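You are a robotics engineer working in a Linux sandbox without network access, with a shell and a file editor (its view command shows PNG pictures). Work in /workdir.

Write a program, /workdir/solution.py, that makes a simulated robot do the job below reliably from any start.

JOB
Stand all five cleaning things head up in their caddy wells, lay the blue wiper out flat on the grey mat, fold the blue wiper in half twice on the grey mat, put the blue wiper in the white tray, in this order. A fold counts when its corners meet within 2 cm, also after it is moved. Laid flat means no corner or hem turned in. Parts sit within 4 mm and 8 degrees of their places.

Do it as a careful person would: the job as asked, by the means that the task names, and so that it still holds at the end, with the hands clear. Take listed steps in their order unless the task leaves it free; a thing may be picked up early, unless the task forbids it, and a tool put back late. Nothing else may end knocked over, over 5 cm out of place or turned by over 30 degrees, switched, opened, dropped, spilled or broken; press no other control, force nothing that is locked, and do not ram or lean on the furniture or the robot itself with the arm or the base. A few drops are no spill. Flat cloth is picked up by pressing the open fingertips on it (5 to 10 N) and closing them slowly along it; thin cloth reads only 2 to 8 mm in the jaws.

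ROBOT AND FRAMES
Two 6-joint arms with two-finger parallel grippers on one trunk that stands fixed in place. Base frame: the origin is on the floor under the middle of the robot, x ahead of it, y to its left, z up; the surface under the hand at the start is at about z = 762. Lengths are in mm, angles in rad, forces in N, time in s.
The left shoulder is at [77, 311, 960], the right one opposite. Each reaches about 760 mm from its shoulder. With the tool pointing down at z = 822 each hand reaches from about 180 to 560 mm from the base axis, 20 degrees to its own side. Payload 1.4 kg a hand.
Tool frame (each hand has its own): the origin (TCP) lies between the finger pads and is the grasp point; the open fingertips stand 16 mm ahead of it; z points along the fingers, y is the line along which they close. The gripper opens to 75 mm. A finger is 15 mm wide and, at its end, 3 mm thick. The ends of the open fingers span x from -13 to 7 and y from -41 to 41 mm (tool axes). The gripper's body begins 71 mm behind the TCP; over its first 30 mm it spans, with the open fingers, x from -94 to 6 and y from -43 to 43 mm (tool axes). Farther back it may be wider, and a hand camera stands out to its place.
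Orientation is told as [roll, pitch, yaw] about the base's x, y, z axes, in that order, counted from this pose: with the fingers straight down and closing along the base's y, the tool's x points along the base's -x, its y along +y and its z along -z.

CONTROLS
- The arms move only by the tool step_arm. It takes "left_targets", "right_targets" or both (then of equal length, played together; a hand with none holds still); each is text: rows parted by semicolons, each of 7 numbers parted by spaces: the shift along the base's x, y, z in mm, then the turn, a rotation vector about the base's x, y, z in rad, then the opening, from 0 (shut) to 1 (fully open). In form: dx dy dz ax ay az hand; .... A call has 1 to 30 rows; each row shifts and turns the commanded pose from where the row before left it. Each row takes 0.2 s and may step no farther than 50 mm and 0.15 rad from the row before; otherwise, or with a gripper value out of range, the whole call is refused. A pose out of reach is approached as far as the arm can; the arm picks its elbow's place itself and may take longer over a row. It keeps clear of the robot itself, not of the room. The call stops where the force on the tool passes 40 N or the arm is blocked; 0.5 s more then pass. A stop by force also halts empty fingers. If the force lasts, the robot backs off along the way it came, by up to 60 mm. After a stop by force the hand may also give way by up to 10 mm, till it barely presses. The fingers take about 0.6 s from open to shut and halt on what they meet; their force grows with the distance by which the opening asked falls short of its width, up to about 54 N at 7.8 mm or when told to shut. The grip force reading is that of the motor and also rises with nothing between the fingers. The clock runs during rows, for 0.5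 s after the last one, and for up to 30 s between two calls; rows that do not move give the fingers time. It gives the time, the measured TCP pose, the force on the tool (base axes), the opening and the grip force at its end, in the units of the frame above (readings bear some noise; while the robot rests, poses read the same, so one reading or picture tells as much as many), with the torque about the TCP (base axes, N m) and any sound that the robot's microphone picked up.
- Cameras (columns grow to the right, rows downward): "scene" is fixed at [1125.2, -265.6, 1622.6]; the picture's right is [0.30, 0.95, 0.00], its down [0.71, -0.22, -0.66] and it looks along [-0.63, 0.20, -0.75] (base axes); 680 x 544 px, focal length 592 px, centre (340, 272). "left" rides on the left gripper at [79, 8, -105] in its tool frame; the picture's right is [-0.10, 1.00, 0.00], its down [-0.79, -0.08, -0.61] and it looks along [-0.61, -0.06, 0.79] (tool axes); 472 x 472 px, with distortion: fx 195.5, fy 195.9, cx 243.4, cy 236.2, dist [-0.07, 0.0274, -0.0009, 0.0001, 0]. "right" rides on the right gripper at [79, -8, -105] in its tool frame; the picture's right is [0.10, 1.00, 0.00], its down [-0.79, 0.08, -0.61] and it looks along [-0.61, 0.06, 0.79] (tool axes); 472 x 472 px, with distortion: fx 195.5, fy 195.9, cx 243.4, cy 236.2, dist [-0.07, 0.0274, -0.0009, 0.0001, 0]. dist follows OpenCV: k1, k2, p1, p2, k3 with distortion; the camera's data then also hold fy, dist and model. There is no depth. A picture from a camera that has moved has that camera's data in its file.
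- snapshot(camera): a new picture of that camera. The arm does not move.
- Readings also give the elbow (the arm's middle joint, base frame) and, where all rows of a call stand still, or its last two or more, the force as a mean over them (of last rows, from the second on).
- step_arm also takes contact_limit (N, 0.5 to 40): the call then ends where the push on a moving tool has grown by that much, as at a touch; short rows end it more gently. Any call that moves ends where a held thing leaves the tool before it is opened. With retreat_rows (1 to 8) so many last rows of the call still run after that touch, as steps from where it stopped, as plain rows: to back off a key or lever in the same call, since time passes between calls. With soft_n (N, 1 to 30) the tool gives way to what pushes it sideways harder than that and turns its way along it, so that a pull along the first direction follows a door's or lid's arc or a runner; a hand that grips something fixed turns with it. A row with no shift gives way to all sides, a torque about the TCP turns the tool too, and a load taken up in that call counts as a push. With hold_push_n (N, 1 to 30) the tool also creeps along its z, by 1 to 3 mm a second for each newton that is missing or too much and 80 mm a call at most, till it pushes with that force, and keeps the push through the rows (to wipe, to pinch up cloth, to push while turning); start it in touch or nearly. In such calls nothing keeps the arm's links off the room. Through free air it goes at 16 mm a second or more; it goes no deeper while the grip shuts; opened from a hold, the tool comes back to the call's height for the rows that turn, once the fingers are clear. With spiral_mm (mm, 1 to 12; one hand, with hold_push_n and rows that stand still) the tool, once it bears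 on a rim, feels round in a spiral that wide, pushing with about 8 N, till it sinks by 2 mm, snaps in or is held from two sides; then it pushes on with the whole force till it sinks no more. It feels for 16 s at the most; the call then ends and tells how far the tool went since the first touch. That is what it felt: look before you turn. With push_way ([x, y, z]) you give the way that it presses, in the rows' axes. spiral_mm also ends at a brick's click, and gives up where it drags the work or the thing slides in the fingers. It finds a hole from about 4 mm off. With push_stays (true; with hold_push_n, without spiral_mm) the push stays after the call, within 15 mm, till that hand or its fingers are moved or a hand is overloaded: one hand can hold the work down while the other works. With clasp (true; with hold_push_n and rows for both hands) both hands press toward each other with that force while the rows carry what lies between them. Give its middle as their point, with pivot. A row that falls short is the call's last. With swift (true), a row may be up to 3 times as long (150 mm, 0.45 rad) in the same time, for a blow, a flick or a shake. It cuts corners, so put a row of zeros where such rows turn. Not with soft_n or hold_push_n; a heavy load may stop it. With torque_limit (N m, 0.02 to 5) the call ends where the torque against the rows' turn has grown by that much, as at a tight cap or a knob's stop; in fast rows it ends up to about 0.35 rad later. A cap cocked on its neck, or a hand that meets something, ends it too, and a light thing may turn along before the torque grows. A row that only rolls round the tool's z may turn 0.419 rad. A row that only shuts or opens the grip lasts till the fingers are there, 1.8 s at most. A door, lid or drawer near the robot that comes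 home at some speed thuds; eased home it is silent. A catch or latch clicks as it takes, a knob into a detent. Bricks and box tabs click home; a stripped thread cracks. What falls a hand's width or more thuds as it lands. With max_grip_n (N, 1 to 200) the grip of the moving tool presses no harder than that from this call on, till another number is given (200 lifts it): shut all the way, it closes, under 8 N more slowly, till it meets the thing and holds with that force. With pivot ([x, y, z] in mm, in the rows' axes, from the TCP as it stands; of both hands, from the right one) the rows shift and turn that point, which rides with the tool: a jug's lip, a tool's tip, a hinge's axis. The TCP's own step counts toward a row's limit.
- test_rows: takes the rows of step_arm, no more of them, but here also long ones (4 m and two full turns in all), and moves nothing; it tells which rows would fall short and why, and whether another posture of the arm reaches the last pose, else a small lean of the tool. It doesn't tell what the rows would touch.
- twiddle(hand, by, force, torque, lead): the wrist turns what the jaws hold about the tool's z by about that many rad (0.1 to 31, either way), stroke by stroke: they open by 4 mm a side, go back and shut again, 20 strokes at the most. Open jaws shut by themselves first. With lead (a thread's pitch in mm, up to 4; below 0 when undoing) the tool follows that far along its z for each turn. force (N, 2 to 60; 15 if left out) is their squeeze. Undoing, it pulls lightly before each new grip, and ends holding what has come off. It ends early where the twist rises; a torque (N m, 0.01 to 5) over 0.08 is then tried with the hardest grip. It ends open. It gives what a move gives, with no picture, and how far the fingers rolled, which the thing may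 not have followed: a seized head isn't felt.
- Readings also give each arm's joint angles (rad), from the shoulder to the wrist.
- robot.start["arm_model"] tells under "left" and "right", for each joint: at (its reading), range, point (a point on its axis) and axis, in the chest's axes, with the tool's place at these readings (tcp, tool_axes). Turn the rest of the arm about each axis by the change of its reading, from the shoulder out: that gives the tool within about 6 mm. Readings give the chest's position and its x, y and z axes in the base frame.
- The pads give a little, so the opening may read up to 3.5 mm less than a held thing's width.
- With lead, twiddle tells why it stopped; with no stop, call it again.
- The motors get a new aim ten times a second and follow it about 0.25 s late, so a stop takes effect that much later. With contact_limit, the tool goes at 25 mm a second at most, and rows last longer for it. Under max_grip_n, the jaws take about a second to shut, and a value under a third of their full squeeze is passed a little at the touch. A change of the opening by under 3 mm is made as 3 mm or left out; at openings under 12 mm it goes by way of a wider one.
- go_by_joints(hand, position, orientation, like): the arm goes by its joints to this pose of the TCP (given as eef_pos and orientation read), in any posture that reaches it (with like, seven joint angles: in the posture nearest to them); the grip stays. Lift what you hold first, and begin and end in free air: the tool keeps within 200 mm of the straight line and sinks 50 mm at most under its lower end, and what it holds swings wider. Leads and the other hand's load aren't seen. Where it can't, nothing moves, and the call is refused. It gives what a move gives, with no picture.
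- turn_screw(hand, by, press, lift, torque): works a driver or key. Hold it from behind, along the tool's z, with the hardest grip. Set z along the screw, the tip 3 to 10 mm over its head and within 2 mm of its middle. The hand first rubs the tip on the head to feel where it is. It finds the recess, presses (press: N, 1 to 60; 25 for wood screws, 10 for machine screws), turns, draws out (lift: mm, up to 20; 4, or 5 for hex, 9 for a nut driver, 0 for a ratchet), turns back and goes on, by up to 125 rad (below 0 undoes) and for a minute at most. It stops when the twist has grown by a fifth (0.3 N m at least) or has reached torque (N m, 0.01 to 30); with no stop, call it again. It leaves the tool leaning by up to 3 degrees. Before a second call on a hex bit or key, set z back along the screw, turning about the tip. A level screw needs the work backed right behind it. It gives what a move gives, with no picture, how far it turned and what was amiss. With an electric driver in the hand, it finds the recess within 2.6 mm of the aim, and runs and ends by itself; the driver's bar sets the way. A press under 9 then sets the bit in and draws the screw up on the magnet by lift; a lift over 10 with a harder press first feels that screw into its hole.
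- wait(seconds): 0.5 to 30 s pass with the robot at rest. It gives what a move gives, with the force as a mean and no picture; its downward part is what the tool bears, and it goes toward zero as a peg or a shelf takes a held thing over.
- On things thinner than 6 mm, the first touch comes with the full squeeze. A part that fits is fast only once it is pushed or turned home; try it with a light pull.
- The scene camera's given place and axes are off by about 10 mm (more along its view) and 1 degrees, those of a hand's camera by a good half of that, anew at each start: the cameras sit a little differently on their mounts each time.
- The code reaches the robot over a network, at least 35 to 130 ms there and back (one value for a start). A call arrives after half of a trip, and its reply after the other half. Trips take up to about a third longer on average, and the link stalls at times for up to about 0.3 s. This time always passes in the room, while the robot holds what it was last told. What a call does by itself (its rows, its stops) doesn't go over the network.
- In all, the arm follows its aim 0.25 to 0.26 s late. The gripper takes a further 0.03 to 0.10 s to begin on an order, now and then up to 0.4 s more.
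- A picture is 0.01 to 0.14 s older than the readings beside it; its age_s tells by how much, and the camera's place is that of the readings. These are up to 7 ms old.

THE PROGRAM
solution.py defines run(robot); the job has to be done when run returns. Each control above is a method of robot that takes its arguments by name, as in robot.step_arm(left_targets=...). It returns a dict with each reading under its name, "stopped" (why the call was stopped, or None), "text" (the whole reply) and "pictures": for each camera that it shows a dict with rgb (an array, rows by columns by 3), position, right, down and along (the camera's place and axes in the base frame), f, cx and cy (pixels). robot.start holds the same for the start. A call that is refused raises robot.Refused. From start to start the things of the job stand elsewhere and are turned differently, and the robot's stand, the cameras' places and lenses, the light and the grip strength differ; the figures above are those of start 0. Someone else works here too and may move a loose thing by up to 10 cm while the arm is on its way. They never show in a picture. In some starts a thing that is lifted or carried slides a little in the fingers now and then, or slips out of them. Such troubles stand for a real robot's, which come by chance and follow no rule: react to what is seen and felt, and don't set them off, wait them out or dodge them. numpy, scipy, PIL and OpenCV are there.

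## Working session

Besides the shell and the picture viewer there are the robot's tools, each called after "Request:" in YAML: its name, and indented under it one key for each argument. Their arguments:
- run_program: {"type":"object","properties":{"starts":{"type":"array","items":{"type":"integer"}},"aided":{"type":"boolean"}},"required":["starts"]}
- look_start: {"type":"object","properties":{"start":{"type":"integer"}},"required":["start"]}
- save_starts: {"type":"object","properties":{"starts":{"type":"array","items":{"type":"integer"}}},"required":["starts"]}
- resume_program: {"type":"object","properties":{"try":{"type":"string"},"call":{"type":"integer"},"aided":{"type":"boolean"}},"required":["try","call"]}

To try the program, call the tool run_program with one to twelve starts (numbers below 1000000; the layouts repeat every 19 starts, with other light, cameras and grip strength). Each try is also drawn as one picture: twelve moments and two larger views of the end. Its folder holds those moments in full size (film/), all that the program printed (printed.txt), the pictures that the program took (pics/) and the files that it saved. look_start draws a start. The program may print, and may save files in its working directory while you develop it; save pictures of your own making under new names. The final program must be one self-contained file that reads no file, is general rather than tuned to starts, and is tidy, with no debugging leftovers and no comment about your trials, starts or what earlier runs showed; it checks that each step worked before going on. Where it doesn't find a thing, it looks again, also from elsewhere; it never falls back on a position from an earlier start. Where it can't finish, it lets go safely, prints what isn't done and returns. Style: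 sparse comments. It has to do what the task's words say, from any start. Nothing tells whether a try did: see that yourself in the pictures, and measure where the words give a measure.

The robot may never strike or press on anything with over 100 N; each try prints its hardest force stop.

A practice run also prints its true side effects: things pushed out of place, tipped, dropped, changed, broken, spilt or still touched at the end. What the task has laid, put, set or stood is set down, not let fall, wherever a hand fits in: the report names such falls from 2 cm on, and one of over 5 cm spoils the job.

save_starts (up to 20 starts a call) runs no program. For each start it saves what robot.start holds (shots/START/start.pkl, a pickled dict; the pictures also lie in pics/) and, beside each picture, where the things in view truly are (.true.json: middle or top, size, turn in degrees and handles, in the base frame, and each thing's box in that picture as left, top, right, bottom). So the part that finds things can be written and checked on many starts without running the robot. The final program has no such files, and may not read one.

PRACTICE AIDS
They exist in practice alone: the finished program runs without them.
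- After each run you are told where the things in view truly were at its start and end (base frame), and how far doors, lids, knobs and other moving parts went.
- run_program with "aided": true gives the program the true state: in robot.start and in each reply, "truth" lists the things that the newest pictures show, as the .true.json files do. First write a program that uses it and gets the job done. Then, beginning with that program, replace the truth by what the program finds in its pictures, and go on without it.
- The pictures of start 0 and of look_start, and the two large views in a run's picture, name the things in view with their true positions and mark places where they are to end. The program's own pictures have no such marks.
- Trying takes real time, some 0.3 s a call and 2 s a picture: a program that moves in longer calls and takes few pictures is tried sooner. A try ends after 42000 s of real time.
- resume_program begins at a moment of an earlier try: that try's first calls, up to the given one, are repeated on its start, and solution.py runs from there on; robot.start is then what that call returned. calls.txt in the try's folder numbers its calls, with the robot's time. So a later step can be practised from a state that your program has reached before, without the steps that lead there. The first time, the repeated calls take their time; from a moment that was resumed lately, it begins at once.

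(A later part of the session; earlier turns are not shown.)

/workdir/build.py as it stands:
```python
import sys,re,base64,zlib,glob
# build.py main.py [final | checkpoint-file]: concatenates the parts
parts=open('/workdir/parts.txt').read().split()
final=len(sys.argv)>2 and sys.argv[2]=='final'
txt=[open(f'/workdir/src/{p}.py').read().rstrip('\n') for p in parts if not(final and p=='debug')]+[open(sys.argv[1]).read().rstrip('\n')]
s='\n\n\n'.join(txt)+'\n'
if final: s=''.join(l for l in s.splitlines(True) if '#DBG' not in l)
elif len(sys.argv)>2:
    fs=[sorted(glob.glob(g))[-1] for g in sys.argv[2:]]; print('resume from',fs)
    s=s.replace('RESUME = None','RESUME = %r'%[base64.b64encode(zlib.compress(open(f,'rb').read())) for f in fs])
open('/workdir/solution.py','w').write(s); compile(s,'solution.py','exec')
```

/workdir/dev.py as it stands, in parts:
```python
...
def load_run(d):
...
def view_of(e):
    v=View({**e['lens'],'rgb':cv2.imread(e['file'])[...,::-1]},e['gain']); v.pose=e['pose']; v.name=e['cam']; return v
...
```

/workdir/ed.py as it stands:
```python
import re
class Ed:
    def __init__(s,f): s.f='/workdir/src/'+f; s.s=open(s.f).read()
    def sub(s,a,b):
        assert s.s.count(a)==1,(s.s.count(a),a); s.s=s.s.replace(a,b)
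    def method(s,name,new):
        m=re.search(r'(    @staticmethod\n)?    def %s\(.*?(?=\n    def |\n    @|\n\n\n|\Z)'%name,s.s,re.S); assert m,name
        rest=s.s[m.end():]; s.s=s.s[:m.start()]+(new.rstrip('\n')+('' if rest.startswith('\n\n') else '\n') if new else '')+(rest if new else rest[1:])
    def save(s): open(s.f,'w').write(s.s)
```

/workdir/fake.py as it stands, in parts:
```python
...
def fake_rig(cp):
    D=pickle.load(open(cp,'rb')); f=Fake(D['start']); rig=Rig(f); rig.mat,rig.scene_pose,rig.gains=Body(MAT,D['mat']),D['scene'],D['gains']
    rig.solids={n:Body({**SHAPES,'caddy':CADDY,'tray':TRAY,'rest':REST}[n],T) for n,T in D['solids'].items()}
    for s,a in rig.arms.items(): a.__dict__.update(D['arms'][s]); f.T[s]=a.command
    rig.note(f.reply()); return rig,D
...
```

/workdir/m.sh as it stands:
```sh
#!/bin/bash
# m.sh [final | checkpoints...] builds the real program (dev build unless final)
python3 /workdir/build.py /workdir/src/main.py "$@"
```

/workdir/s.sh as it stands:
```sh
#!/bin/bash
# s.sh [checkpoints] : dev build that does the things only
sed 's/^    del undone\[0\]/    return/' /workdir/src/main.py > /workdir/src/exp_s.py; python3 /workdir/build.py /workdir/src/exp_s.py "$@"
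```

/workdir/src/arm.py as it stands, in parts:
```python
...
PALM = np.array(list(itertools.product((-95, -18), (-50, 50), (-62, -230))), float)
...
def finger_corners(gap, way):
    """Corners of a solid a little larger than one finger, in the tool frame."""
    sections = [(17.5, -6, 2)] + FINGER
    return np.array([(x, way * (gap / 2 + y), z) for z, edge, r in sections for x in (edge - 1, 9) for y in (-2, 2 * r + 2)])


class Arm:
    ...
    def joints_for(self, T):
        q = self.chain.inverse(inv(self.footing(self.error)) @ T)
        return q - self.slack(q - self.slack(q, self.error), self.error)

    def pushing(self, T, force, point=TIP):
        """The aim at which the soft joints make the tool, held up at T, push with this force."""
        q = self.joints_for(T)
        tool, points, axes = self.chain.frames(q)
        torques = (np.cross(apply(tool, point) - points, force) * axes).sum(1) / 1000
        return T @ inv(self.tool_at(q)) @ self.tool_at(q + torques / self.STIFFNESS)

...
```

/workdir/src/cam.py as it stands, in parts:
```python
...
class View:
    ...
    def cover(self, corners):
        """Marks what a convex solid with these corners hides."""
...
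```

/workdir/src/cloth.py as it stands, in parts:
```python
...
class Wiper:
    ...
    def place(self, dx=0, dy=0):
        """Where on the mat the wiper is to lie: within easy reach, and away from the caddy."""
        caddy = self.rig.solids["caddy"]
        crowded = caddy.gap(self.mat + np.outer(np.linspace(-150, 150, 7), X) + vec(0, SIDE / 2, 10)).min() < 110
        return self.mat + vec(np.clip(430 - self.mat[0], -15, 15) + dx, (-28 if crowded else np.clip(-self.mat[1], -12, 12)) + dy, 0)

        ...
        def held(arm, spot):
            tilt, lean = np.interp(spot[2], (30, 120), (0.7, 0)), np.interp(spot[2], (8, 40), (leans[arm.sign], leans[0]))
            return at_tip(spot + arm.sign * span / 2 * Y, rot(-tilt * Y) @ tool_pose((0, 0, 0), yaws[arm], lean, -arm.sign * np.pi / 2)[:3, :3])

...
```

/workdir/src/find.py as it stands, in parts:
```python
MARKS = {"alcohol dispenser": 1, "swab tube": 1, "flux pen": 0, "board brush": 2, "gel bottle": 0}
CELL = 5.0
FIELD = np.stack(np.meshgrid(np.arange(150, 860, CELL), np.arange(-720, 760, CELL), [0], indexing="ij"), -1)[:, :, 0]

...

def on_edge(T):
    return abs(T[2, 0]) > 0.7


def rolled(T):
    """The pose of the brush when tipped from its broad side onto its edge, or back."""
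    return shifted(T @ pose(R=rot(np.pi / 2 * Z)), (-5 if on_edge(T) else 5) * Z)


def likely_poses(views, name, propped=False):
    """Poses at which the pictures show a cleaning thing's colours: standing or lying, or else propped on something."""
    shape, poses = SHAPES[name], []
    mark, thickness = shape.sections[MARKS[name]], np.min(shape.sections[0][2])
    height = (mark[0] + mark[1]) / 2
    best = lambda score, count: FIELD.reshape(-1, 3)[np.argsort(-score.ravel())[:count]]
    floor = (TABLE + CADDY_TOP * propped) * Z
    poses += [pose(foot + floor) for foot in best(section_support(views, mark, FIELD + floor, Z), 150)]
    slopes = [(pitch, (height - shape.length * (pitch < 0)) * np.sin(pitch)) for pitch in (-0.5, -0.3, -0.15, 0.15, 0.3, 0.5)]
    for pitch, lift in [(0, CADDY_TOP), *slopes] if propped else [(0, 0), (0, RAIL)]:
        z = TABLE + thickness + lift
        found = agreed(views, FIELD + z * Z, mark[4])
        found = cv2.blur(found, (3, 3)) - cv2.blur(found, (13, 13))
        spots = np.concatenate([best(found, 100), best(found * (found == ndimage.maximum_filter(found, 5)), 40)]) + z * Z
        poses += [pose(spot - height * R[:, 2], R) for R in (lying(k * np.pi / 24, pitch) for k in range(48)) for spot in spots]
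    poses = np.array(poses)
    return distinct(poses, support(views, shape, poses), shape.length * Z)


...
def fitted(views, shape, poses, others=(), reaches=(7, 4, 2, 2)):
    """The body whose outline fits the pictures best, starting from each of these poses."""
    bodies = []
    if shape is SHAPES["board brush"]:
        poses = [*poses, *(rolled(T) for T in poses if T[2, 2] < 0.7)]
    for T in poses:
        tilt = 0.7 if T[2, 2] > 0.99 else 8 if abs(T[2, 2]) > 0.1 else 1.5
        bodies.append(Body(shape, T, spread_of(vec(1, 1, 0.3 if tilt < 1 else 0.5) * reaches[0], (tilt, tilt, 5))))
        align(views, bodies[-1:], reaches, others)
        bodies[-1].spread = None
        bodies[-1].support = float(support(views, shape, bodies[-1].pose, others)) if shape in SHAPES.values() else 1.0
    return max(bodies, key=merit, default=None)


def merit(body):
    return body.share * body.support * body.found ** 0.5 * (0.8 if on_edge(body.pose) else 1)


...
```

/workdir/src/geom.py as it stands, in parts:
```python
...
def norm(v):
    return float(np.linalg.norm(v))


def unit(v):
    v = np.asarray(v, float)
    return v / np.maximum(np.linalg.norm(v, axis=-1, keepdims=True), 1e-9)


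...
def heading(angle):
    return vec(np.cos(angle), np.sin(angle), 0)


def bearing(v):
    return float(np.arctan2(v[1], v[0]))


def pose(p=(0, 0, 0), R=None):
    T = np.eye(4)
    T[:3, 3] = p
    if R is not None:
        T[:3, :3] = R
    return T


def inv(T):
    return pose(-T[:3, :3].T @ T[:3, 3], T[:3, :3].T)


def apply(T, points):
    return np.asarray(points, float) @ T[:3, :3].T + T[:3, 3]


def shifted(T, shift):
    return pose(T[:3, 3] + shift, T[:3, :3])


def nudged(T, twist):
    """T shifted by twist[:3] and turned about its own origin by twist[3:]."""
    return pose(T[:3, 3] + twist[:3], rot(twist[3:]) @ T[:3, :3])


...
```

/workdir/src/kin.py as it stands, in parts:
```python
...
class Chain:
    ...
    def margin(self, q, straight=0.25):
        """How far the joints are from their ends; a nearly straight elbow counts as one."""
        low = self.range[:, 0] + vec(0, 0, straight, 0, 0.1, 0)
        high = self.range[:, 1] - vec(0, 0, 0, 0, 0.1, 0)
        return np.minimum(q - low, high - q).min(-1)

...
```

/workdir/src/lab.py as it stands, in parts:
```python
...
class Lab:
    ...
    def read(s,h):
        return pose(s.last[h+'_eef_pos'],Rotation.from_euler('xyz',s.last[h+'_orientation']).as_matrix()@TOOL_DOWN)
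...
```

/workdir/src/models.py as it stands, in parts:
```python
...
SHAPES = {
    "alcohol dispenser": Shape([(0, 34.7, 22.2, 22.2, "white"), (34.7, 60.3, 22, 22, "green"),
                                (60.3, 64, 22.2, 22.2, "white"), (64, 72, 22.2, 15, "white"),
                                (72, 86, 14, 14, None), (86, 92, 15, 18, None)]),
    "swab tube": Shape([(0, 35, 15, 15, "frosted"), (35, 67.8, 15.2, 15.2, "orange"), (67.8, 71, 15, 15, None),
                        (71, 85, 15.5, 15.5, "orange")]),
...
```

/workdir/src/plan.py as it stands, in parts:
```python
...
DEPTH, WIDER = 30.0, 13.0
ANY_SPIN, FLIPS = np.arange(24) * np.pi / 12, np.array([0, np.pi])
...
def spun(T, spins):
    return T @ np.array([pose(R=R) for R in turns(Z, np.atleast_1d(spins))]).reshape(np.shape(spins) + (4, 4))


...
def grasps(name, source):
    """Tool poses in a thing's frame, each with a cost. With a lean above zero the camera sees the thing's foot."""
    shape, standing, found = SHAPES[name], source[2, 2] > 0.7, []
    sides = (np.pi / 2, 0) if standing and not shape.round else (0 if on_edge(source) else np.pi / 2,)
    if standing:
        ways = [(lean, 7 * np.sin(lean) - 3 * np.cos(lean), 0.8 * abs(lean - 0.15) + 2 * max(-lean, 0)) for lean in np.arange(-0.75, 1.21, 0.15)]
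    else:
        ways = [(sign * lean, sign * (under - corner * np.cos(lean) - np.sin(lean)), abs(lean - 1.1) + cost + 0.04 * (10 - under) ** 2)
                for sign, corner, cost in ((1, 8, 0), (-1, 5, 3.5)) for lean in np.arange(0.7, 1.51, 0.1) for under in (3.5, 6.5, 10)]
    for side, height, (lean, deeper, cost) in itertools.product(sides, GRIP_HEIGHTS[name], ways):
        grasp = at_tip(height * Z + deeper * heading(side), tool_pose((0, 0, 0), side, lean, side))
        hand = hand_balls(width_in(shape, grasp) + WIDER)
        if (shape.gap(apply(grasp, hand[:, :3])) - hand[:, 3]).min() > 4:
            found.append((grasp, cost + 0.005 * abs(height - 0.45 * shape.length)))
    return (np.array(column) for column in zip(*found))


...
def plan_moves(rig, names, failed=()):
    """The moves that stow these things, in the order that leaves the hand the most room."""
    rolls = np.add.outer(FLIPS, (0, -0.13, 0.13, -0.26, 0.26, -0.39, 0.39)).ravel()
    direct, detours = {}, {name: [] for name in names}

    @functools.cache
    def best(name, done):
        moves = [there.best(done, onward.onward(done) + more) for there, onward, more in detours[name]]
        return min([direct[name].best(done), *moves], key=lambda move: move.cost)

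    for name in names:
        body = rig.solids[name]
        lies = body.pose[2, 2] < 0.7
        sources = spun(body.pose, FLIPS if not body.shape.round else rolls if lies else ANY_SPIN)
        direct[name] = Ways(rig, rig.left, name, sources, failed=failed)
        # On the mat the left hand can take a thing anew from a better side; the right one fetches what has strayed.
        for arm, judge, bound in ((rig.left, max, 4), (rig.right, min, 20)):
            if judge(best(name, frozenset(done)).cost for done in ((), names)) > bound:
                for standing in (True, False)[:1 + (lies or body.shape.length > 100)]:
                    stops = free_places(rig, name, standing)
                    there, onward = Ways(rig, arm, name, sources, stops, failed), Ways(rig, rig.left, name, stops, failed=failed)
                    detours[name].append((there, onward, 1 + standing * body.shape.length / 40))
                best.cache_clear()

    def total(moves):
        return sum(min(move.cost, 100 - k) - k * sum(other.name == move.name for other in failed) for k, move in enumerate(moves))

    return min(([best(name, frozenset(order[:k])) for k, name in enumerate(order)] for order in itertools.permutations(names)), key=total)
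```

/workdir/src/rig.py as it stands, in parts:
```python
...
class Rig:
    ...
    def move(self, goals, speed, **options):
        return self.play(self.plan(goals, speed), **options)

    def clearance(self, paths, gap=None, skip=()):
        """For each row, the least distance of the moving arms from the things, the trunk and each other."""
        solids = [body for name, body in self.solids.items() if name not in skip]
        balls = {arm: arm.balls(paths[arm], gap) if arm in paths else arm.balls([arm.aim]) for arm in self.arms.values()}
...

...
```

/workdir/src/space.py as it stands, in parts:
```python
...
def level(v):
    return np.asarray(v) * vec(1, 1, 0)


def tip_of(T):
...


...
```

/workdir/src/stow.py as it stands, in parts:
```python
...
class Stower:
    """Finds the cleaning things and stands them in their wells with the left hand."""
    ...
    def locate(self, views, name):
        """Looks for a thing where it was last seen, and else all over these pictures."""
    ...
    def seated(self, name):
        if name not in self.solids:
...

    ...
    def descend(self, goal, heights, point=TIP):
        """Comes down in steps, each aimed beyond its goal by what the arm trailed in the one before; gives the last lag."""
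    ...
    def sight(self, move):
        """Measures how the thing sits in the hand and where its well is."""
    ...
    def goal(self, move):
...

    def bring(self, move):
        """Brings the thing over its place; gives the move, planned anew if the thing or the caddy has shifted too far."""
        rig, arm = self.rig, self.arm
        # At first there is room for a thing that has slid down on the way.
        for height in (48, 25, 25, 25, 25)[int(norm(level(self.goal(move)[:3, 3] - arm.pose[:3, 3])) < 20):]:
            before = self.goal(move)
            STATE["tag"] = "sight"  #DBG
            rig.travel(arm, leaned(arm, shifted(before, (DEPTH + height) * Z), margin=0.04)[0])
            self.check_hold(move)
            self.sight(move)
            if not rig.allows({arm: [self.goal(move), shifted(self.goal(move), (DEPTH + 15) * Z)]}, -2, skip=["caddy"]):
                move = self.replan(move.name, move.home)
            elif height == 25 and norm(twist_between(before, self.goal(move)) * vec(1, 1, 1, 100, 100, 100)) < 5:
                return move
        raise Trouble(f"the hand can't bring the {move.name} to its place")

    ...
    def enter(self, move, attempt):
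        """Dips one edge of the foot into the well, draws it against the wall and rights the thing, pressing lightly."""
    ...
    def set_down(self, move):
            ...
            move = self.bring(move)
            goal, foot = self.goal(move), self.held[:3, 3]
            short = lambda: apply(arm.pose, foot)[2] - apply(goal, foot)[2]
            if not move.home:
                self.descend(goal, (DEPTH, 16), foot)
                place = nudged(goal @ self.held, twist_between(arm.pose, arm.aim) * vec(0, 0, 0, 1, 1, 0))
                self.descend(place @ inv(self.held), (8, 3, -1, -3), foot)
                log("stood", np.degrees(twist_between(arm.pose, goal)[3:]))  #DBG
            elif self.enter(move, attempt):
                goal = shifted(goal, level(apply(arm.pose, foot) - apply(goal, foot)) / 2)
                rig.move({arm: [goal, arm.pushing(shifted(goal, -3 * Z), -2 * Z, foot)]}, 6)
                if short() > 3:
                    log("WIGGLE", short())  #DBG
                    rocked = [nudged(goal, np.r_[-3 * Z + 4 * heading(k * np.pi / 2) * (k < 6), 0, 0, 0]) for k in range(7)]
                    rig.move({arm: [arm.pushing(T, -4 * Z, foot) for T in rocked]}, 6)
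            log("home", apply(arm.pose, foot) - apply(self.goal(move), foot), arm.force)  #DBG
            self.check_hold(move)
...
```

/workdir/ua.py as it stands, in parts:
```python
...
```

View /workdir/v/a.png

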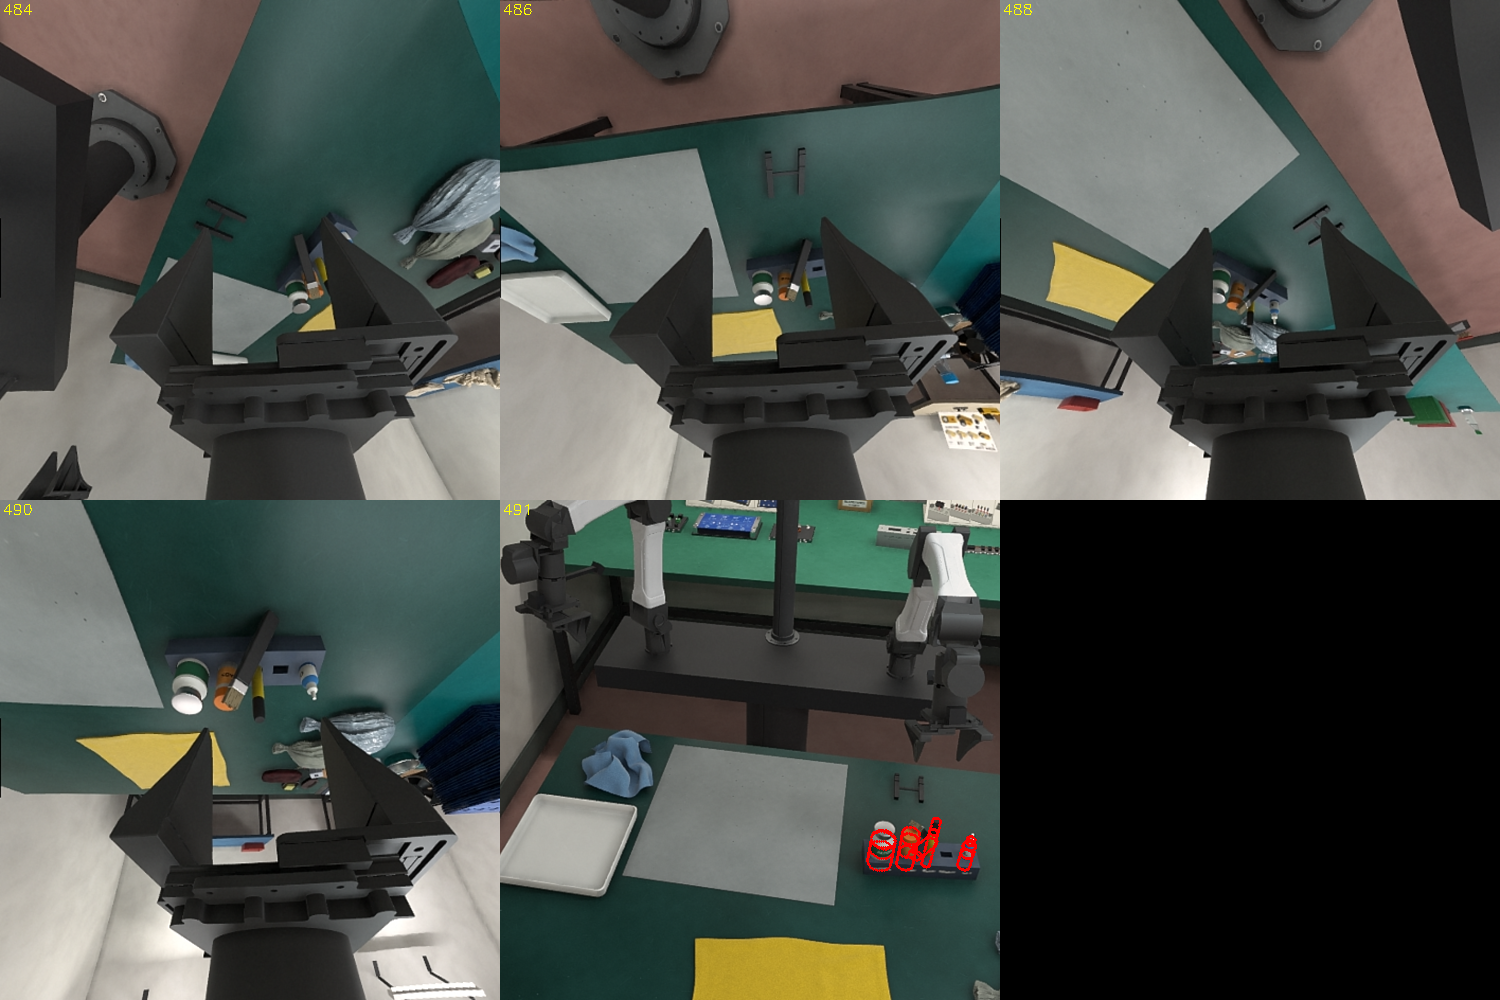

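```bash
cd /workdir && cat > e_157.py <<'EOF'
from ed import Ed
e=Ed('find.py')
e.sub('''for pitch in (-0.5, -0.3, -0.15, 0.15, 0.3, 0.5)]''','''for pitch in PITCHES]''')
e.sub('''CELL = 5.0
''','''PITCHES = (-1.0, -0.75, -0.5, -0.3, -0.15, 0.15, 0.3, 0.5, 0.7, 0.9, 1.1, 1.3)
CELL = 5.0
''')
e.sub("for T in poses if T[2, 2] < 0.7)]","for T in poses if T[2, 2] < 0.98)]")
e.sub("(-5 if on_edge(T) else 5) * Z)","5 * (abs(T[2, 1]) - abs(T[2, 0])) * Z)")
e.sub('''def on_edge(T):
    return abs(T[2, 0]) > 0.7


''','')
e.sub("(0.8 if on_edge(body.pose) else 1)","(1 - 0.2 * abs(body.pose[2, 0]) * (not body.shape.round))")
e.save()
e=Ed('plan.py')
a=e.s.index("    shape, standing, found ="); b=e.s.index("    for side, height, (lean")
e.s=e.s[:a]+'''    shape, ways, found = SHAPES[name], [], []
    sides = (np.pi / 2,) if shape.round or abs(source[2, 1]) > 0.95 else (np.pi / 2, 0)
    if source[2, 2] > 0.35:
        ways += [(lean, 7 * np.sin(lean) - 3 * np.cos(lean), 0.8 * abs(lean - 0.15) + 2 * max(-lean, 0)) for lean in np.arange(-0.75, 1.21, 0.15)]
    if source[2, 2] < 0.9:
        leans = np.arange(0.7, 1.51, 0.1) if abs(source[2, 2]) < 0.2 else np.arange(0.7, 2.6, 0.2)
        ways += [(sign * lean, sign * (under - corner * np.cos(lean) - np.sin(lean)), abs(lean - 1.1) + cost + 0.04 * (10 - under) ** 2)
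                 for sign, corner, cost in ((1, 8, 0), (-1, 5, 3.5)) for lean in leans for under in (3.5, 6.5, 10)]
'''+e.s[b:]
e.sub('''        lies = body.pose[2, 2] < 0.7
        sources = spun(body.pose, FLIPS if not body.shape.round else rolls if lies else ANY_SPIN)
''','''        sources = spun(body.pose, FLIPS if not body.shape.round else rolls if abs(body.pose[2, 2]) < 0.35 else ANY_SPIN)
''')
e.sub("[:1 + (lies or body.shape.length > 100)]","[:1 + (body.pose[2, 2] < 0.9 or body.shape.length > 100)]")
e.save()
e=Ed('stow.py')
e.method('enter','''    def enter(self, move, tried):
        """Dips one edge of the foot into the well, draws it against the wall and rights the thing, pressing lightly."""
        rig, arm, shape, foot, attempt = self.rig, self.arm, SHAPES[move.name], self.held[:3, 3], len(tried)
        # The pictures are least sure along the camera's sight.
        aside = unit(level(arm.pose[:3, 1]))
        guess = np.sqrt(attempt) * (2.4 * np.cos(2.4 * attempt) * np.cross(aside, Z) + 1.2 * np.sin(2.4 * attempt) * aside)
        mouth = shifted(self.goal(move) @ self.held, DEPTH * Z + guess)
        radius = norm(shape.sections[0][2])
        angle = 0.8 / np.sqrt(radius)

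        def tilted(way, part, ahead, up, force=np.zeros(3)):
            return arm.pushing(nudged(mouth, np.r_[ahead * way + up * Z, part * angle * np.cross(Z, way)]) @ inv(self.held), force, foot)

        def ease(way):
            path = np.array([tilted(way, 1, -4, 15), tilted(way, 1, 0, -1, 1.5 * way - 2 * Z)])
            space = min(arm.chain.margin(arm.joints_for(path)).min() * 80, rig.clearance({arm: path}, skip=["caddy"]).min(), 6)
            return space - abs(way @ aside) + 2 * min(arm.joints_for(path[0])[2], 1)

        ways = [heading(bearing(mouth[:3, 0]) + k * np.pi / 4) for k in range(1, 9, 1 if shape.round else 2)]
        way = max(ways, key=lambda way: ease(way) - 0.9 * sum(way @ other > 0.9 for other in tried))
        tried.append(way)
        while angle > 0.1 and ease(way) < 2:
            angle *= 0.8
        lag, more = self.descend(tilted(way, 1, -4, radius * angle), (14, 8, 5, 3), foot), 0
        log("rim", apply(arm.pose, foot) - apply(tilted(way, 1, -4, radius * angle + 3), foot), "way", way, "%.1f ease %.1f angle %.2f" % (way @ arm.pose[:3, 1], ease(way), angle))  #DBG
        for stops in ([tilted(way, 1, -4, 0, -Z), tilted(way, 1, 0, -1, 1.5 * way - 2 * Z)], [tilted(way, 0.3, 0, -2, way - 3 * Z)]):
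            rig.move({arm: [shifted(T, lag + more * way) for T in stops]}, 6)
            # Friction may have held the foot back from the wall.
            reached = apply(arm.pose, foot) - mouth[:3, 3]
            if reached @ way < 1.3 and reached[2] > -4:
                more += min(3 - reached @ way, 3.5)
                rig.move({arm: shifted(stops[-1], lag + more * way)}, 6)
        rig.move({arm: shifted(tilted(way, 0, more / 2, -3, -2.5 * Z), lag)}, 6)
        log("in", apply(arm.pose, foot) - mouth[:3, 3], arm.force)  #DBG
        return apply(arm.pose, foot)[2] < mouth[2, 3] - 6
''')
e.sub('''        rig, arm = self.rig, self.arm
        for attempt in range(9):''','''        rig, arm, tried = self.rig, self.arm, []
        for attempt in range(9):''')
e.sub("self.enter(move, attempt)","self.enter(move, tried)")
e.save()
EOF
PYTHONPATH=. python3 e_157.py; ./m.sh; ls runs/151_start328/cp* runs/150_start32[25]/cp* | tr '\n' ' '; cat > t_56.py <<'EOF'
# t_56.py run_start cpcall : redo a survey's locate and plan offline
exec(open('ua.py').read())
import time
compare=lambda *a,**k:None
log=lambda *a:print('  ',*a)
for a in sys.argv[1:]:
    run,n=a.split(':'); n=int(n); d='runs/'+run.replace('_','_start'); D=load_run(d)
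    rig=fake_rig(glob.glob(d+'/cp_*%d_found.pkl'%n)[0])[0]; s=Stower(rig); views=[]
    for e in D['log']:
        if n-8<=e['n']<=n and 'file' in e:
            v=view_of(e); views.append(v)
            if e['cam']=='left':
                for c in (PALM,finger_corners(75,-1),finger_corners(75,1)): v.cover(apply(e['tools']['left'],c))
    names=[k for k in SHAPES if not s.seated(k)]
    for name in names:
        t=time.time(); s.solids.pop(name,None); s.locate(views,name); print(name,'%.1fs'%(time.time()-t))
    t=time.time()
    for m in plan_moves(rig,names): print(m.name,m.arm.side,m.home,'cost %.1f lean %.1f h %.0f up %.1f'%(m.cost,np.arctan2(-m.grasp[2,0],-m.grasp[2,2]),tip_of(m.grasp)[2],m.place[2,2]),'%.1fs'%(time.time()-t))
EOF
python3 t_56.py 151_328:491 150_322:226 150_325:204
```

```text
runs/150_start322/cp_0051_cal.pkl runs/150_start322/cp_0060_found.pkl runs/150_start322/cp_0084_stowed.pkl runs/150_start322/cp_0107_stowed.pkl runs/150_start322/cp_0116_found.pkl runs/150_start322/cp_0139_stowed.pkl runs/150_start322/cp_0162_stowed.pkl runs/150_start322/cp_0185_stowed.pkl runs/150_start322/cp_0194_found.pkl runs/150_start322/cp_0217_stowed.pkl runs/150_start322/cp_0226_found.pkl runs/150_start322/cp_0235_found.pkl runs/150_start322/cp_0244_found.pkl runs/150_start325/cp_0054_cal.pkl runs/150_start325/cp_0063_found.pkl runs/150_start325/cp_0086_stowed.pkl runs/150_start325/cp_0112_found.pkl runs/150_start325/cp_0135_stowed.pkl runs/150_start325/cp_0158_stowed.pkl runs/150_start325/cp_0181_stowed.pkl runs/150_start325/cp_0204_found.pkl runs/150_start325/cp_0219_found.pkl runs/150_start325/cp_0242_found.pkl runs/150_start325/cp_0265_found.pkl runs/150_start325/cp_0288_found.pkl runs/150_start325/cp_0311_found.pkl runs/150_start325/cp_0334_found.pkl runs/150_start325/cp_0349_found.pkl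 runs/150_start325/cp_0372_found.pkl runs/150_start325/cp_0395_found.pkl runs/150_start325/cp_0418_found.pkl runs/150_start325/cp_0441_found.pkl runs/150_start325/cp_0464_found.pkl runs/150_start325/cp_0487_found.pkl runs/150_start325/cp_0510_found.pkl runs/150_start325/cp_0533_found.pkl runs/150_start325/cp_0556_found.pkl runs/151_start328/cp_0054_cal.pkl runs/151_start328/cp_0063_found.pkl runs/151_start328/cp_0132_stowed.pkl runs/151_start328/cp_0195_stowed.pkl runs/151_start328/cp_0280_stowed.pkl runs/151_start328/cp_0465_stowed.pkl runs/151_start328/cp_0491_found.pkl runs/151_start328/cp_0500_found.pkl runs/151_start328/cp_0509_found.pkl    search board brush False 0.22 0.20 22 [619. 305. 760.] 0.9999978655333421
   search board brush True 0.56 0.83 128 [514. 385. 763.] 0.8051724510240551
board brush 4.3s
board brush left False cost 5.0 lean 1.5 h 56 up 0.0 11.6s
   search board brush False 0.97 0.91 137 [408. -58. 767.] -0.000458616515960818
board brush 1.3s
board brush right False cost 10.2 lean 1.1 h 86 up 1.0 11.1s
   search board brush False 0.92 0.94 150 [329. 335. 770.] 0.0009808557049409085
board brush 1.3s
board brush left True cost 1.5 lean 1.1 h 86 up 1.0 0.2s
```

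```bash
cd /workdir && ./s.sh runs/150_start322/cp_0217_stowed.pkl runs/150_start325/cp_0181_stowed.pkl runs/151_start328/cp_0491_found.pkl
```

```text
resume from ['runs/150_start322/cp_0217_stowed.pkl', 'runs/150_start325/cp_0181_stowed.pkl', 'runs/151_start328/cp_0491_found.pkl']
```

Request:
resume_program:
  try: "150_start322"
  call: 217
  aided: true

```text
start 322: the program ran to its end; ended at 495 s after 79 calls; force stops 0; side effects: none; picture: runs/152_start322/film.png
truly, at the start (base frame, mm): cleaning caddy middle [602.0, 142.0, 778.0], turned 5.0 degrees; alcohol dispenser middle [447.0, 157.0, 806.0], turned -103.0 degrees; swab tube middle [250.0, 204.0, 803.0], turned 105.0 degrees; flux pen middle [294.0, 232.0, 777.0], turned 0.0 degrees; board brush middle [336.0, 226.0, 776.0], turned 0.0 degrees; cleaning gel bottle middle [555.0, 218.0, 804.0], turned -17.0 degrees; blue wiper middle [324.0, -412.0, 777.0], its own corners [[278.0, -359.0, 761.0], [263.0, -479.0, 793.0], [315.0, -481.0, 766.0], [412.0, -351.0, 761.0]], 29% lying open; grey mat top [455.0, -100.0, 762.0], turned -90.0 degrees; wiper tray top [618.0, -421.0, 764.0], turned -95.0 degrees; white tray middle [618.0, -421.0, 772.0], turned -95.0 degrees; white plastic bag middle [681.0, 511.0, 788.0]
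truly, at the end (base frame, mm): cleaning caddy middle [602.0, 142.0, 778.0], turned 5.0 degrees; alcohol dispenser middle [525.0, 135.0, 812.0], turned -51.0 degrees; swab tube middle [579.0, 140.0, 809.0], turned 157.0 degrees; flux pen middle [615.0, 144.0, 826.0], turned -55.0 degrees; board brush middle [650.0, 146.0, 830.0], turned -175.0 degrees; cleaning gel bottle middle [688.0, 150.0, 810.0], turned 19.0 degrees; blue wiper middle [324.0, -412.0, 777.0], its own corners [[278.0, -359.0, 761.0], [263.0, -479.0, 793.0], [315.0, -481.0, 766.0], [412.0, -351.0, 761.0]], 29% lying open; grey mat top [455.0, -100.0, 762.0], turned -90.0 degrees; wiper tray top [618.0, -421.0, 764.0], turned -95.0 degrees; white plastic bag middle [681.0, 511.0, 788.0]; cloth pouch middle [786.0, 461.0, 780.0]; white tray middle [618.0, -421.0, 772.0], turned -95.0 degrees
Not done: standing the cleaning things in their wells; laying the blue wiper out flat; the first fold; the second fold; putting the blue wiper in the tray.
```

Request:
resume_program:
  try: "150_start325"
  call: 181
  aided: true

```text
start 325: the program ran to its end; ended at 374 s after 43 calls; force stops 0; side effects: none; picture: runs/153_start325/film.png
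truly, at the start (base frame, mm): cleaning caddy middle [510.0, 219.0, 779.0], turned 111.0 degrees; alcohol dispenser middle [398.0, 198.0, 806.0], turned 71.0 degrees; swab tube middle [389.0, 267.0, 803.0], turned -8.0 degrees; flux pen middle [243.0, 273.0, 777.0], turned -3.0 degrees; board brush middle [286.0, 276.0, 776.0], turned 0.0 degrees; cleaning gel bottle middle [275.0, 395.0, 804.0], turned 142.0 degrees; blue wiper middle [301.0, -392.0, 778.0], its own corners [[234.0, -342.0, 761.0], [266.0, -470.0, 788.0], [317.0, -462.0, 772.0], [351.0, -276.0, 761.0]], 30% lying open; grey mat top [405.0, -50.0, 762.0], turned -90.0 degrees; wiper tray top [571.0, -380.0, 764.0], turned -95.0 degrees; white tray middle [571.0, -380.0, 772.0], turned -95.0 degrees; white plastic bag middle [631.0, 561.0, 788.0]
truly, at the end (base frame, mm): cleaning caddy middle [510.0, 219.0, 779.0], turned 111.0 degrees; alcohol dispenser middle [536.0, 149.0, 814.0], turned 76.0 degrees; swab tube middle [519.0, 198.0, 810.0], turned 27.0 degrees; flux pen middle [505.0, 234.0, 827.0], turned 78.0 degrees; board brush middle [493.0, 266.0, 831.0], turned -69.0 degrees; cleaning gel bottle middle [480.0, 301.0, 810.0], turned -127.0 degrees; blue wiper middle [301.0, -392.0, 778.0], its own corners [[234.0, -342.0, 761.0], [266.0, -470.0, 788.0], [317.0, -462.0, 772.0], [351.0, -276.0, 761.0]], 30% lying open; grey mat top [405.0, -50.0, 762.0], turned -90.0 degrees; wiper tray top [571.0, -380.0, 764.0], turned -95.0 degrees; white plastic bag middle [631.0, 561.0, 788.0]; cloth pouch middle [736.0, 511.0, 780.0]; white tray middle [571.0, -380.0, 772.0], turned -95.0 degrees
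Not done: standing the cleaning things in their wells; laying the blue wiper out flat; the first fold; the second fold; putting the blue wiper in the tray.
```

Request:
resume_program:
  try: "151_start328"
  call: 491
  aided: true

```text
start 328: the program ran to its end; ended at 1021 s after 148 calls; force stops 0; side effects: none; picture: runs/154_start328/film.png
truly, at the start (base frame, mm): cleaning caddy middle [617.0, 362.0, 778.0], turned 118.0 degrees; alcohol dispenser middle [532.0, 199.0, 808.0], turned 84.0 degrees; swab tube middle [348.0, 454.0, 803.0], turned -98.0 degrees; flux pen middle [434.0, 408.0, 767.0], turned 12.0 degrees; board brush middle [386.0, 325.0, 776.0], turned 0.0 degrees; cleaning gel bottle middle [488.0, 324.0, 804.0], turned 19.0 degrees; blue wiper middle [406.0, -305.0, 781.0], its own corners [[349.0, -243.0, 763.0], [373.0, -376.0, 776.0], [420.0, -378.0, 782.0], [451.0, -212.0, 761.0]], 26% lying open; grey mat top [505.0, 0.0, 762.0], turned -90.0 degrees; wiper tray top [650.0, -325.0, 764.0], turned -90.0 degrees
truly, at the end (base frame, mm): cleaning caddy middle [577.0, 351.0, 778.0], turned 96.0 degrees; alcohol dispenser middle [584.0, 276.0, 812.0], turned 127.0 degrees; swab tube middle [578.0, 327.0, 809.0], turned -111.0 degrees; flux pen middle [575.0, 364.0, 826.0], turned -43.0 degrees; board brush middle [571.0, 399.0, 830.0], turned 96.0 degrees; cleaning gel bottle middle [567.0, 436.0, 810.0], turned 26.0 degrees; blue wiper middle [406.0, -305.0, 781.0], its own corners [[349.0, -243.0, 763.0], [373.0, -376.0, 776.0], [420.0, -378.0, 782.0], [451.0, -212.0, 761.0]], 26% lying open; grey mat top [505.0, 0.0, 762.0], turned -90.0 degrees; wiper tray top [650.0, -325.0, 764.0], turned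 -90.0 degrees; white plastic bag middle [731.0, 610.0, 788.0]; cloth pouch middle [836.0, 561.0, 780.0]
Setback: the left arm was stopped on its way.
Not done: standing the cleaning things in their wells; laying the blue wiper out flat; the first fold; the second fold; putting the blue wiper in the tray.
```

```bash
cd /workdir; for r in 152 153 154; do python3 lt.py $r | cut -c1-420; done; cp -r src old/src_154; ./s.sh
```

```text
322(L18): |226 bru>1 b1.1 c10.0 stood[-1,0,0] |260 bru b0.8 c5.1 rim[1,-2,4] t495 LEFT [] seats ok
325(L2): |190 bru t374 LEFT [] seats ok
328(L5): |500 bru>0 b1.5 c4.7 stood[0,0,0] |532 bru #543 stop: the held thing left the tool; the commanded pose is now the #543 !the left arm was stopped on its way l reach 0.11 4/29 j3 beam 179 room 16 flux pen apart 317 |558 bru>1 b1.1 c6.5 stood[2,5,-2] home14 |592 bru x t1020 LEFT [] seats ok
```

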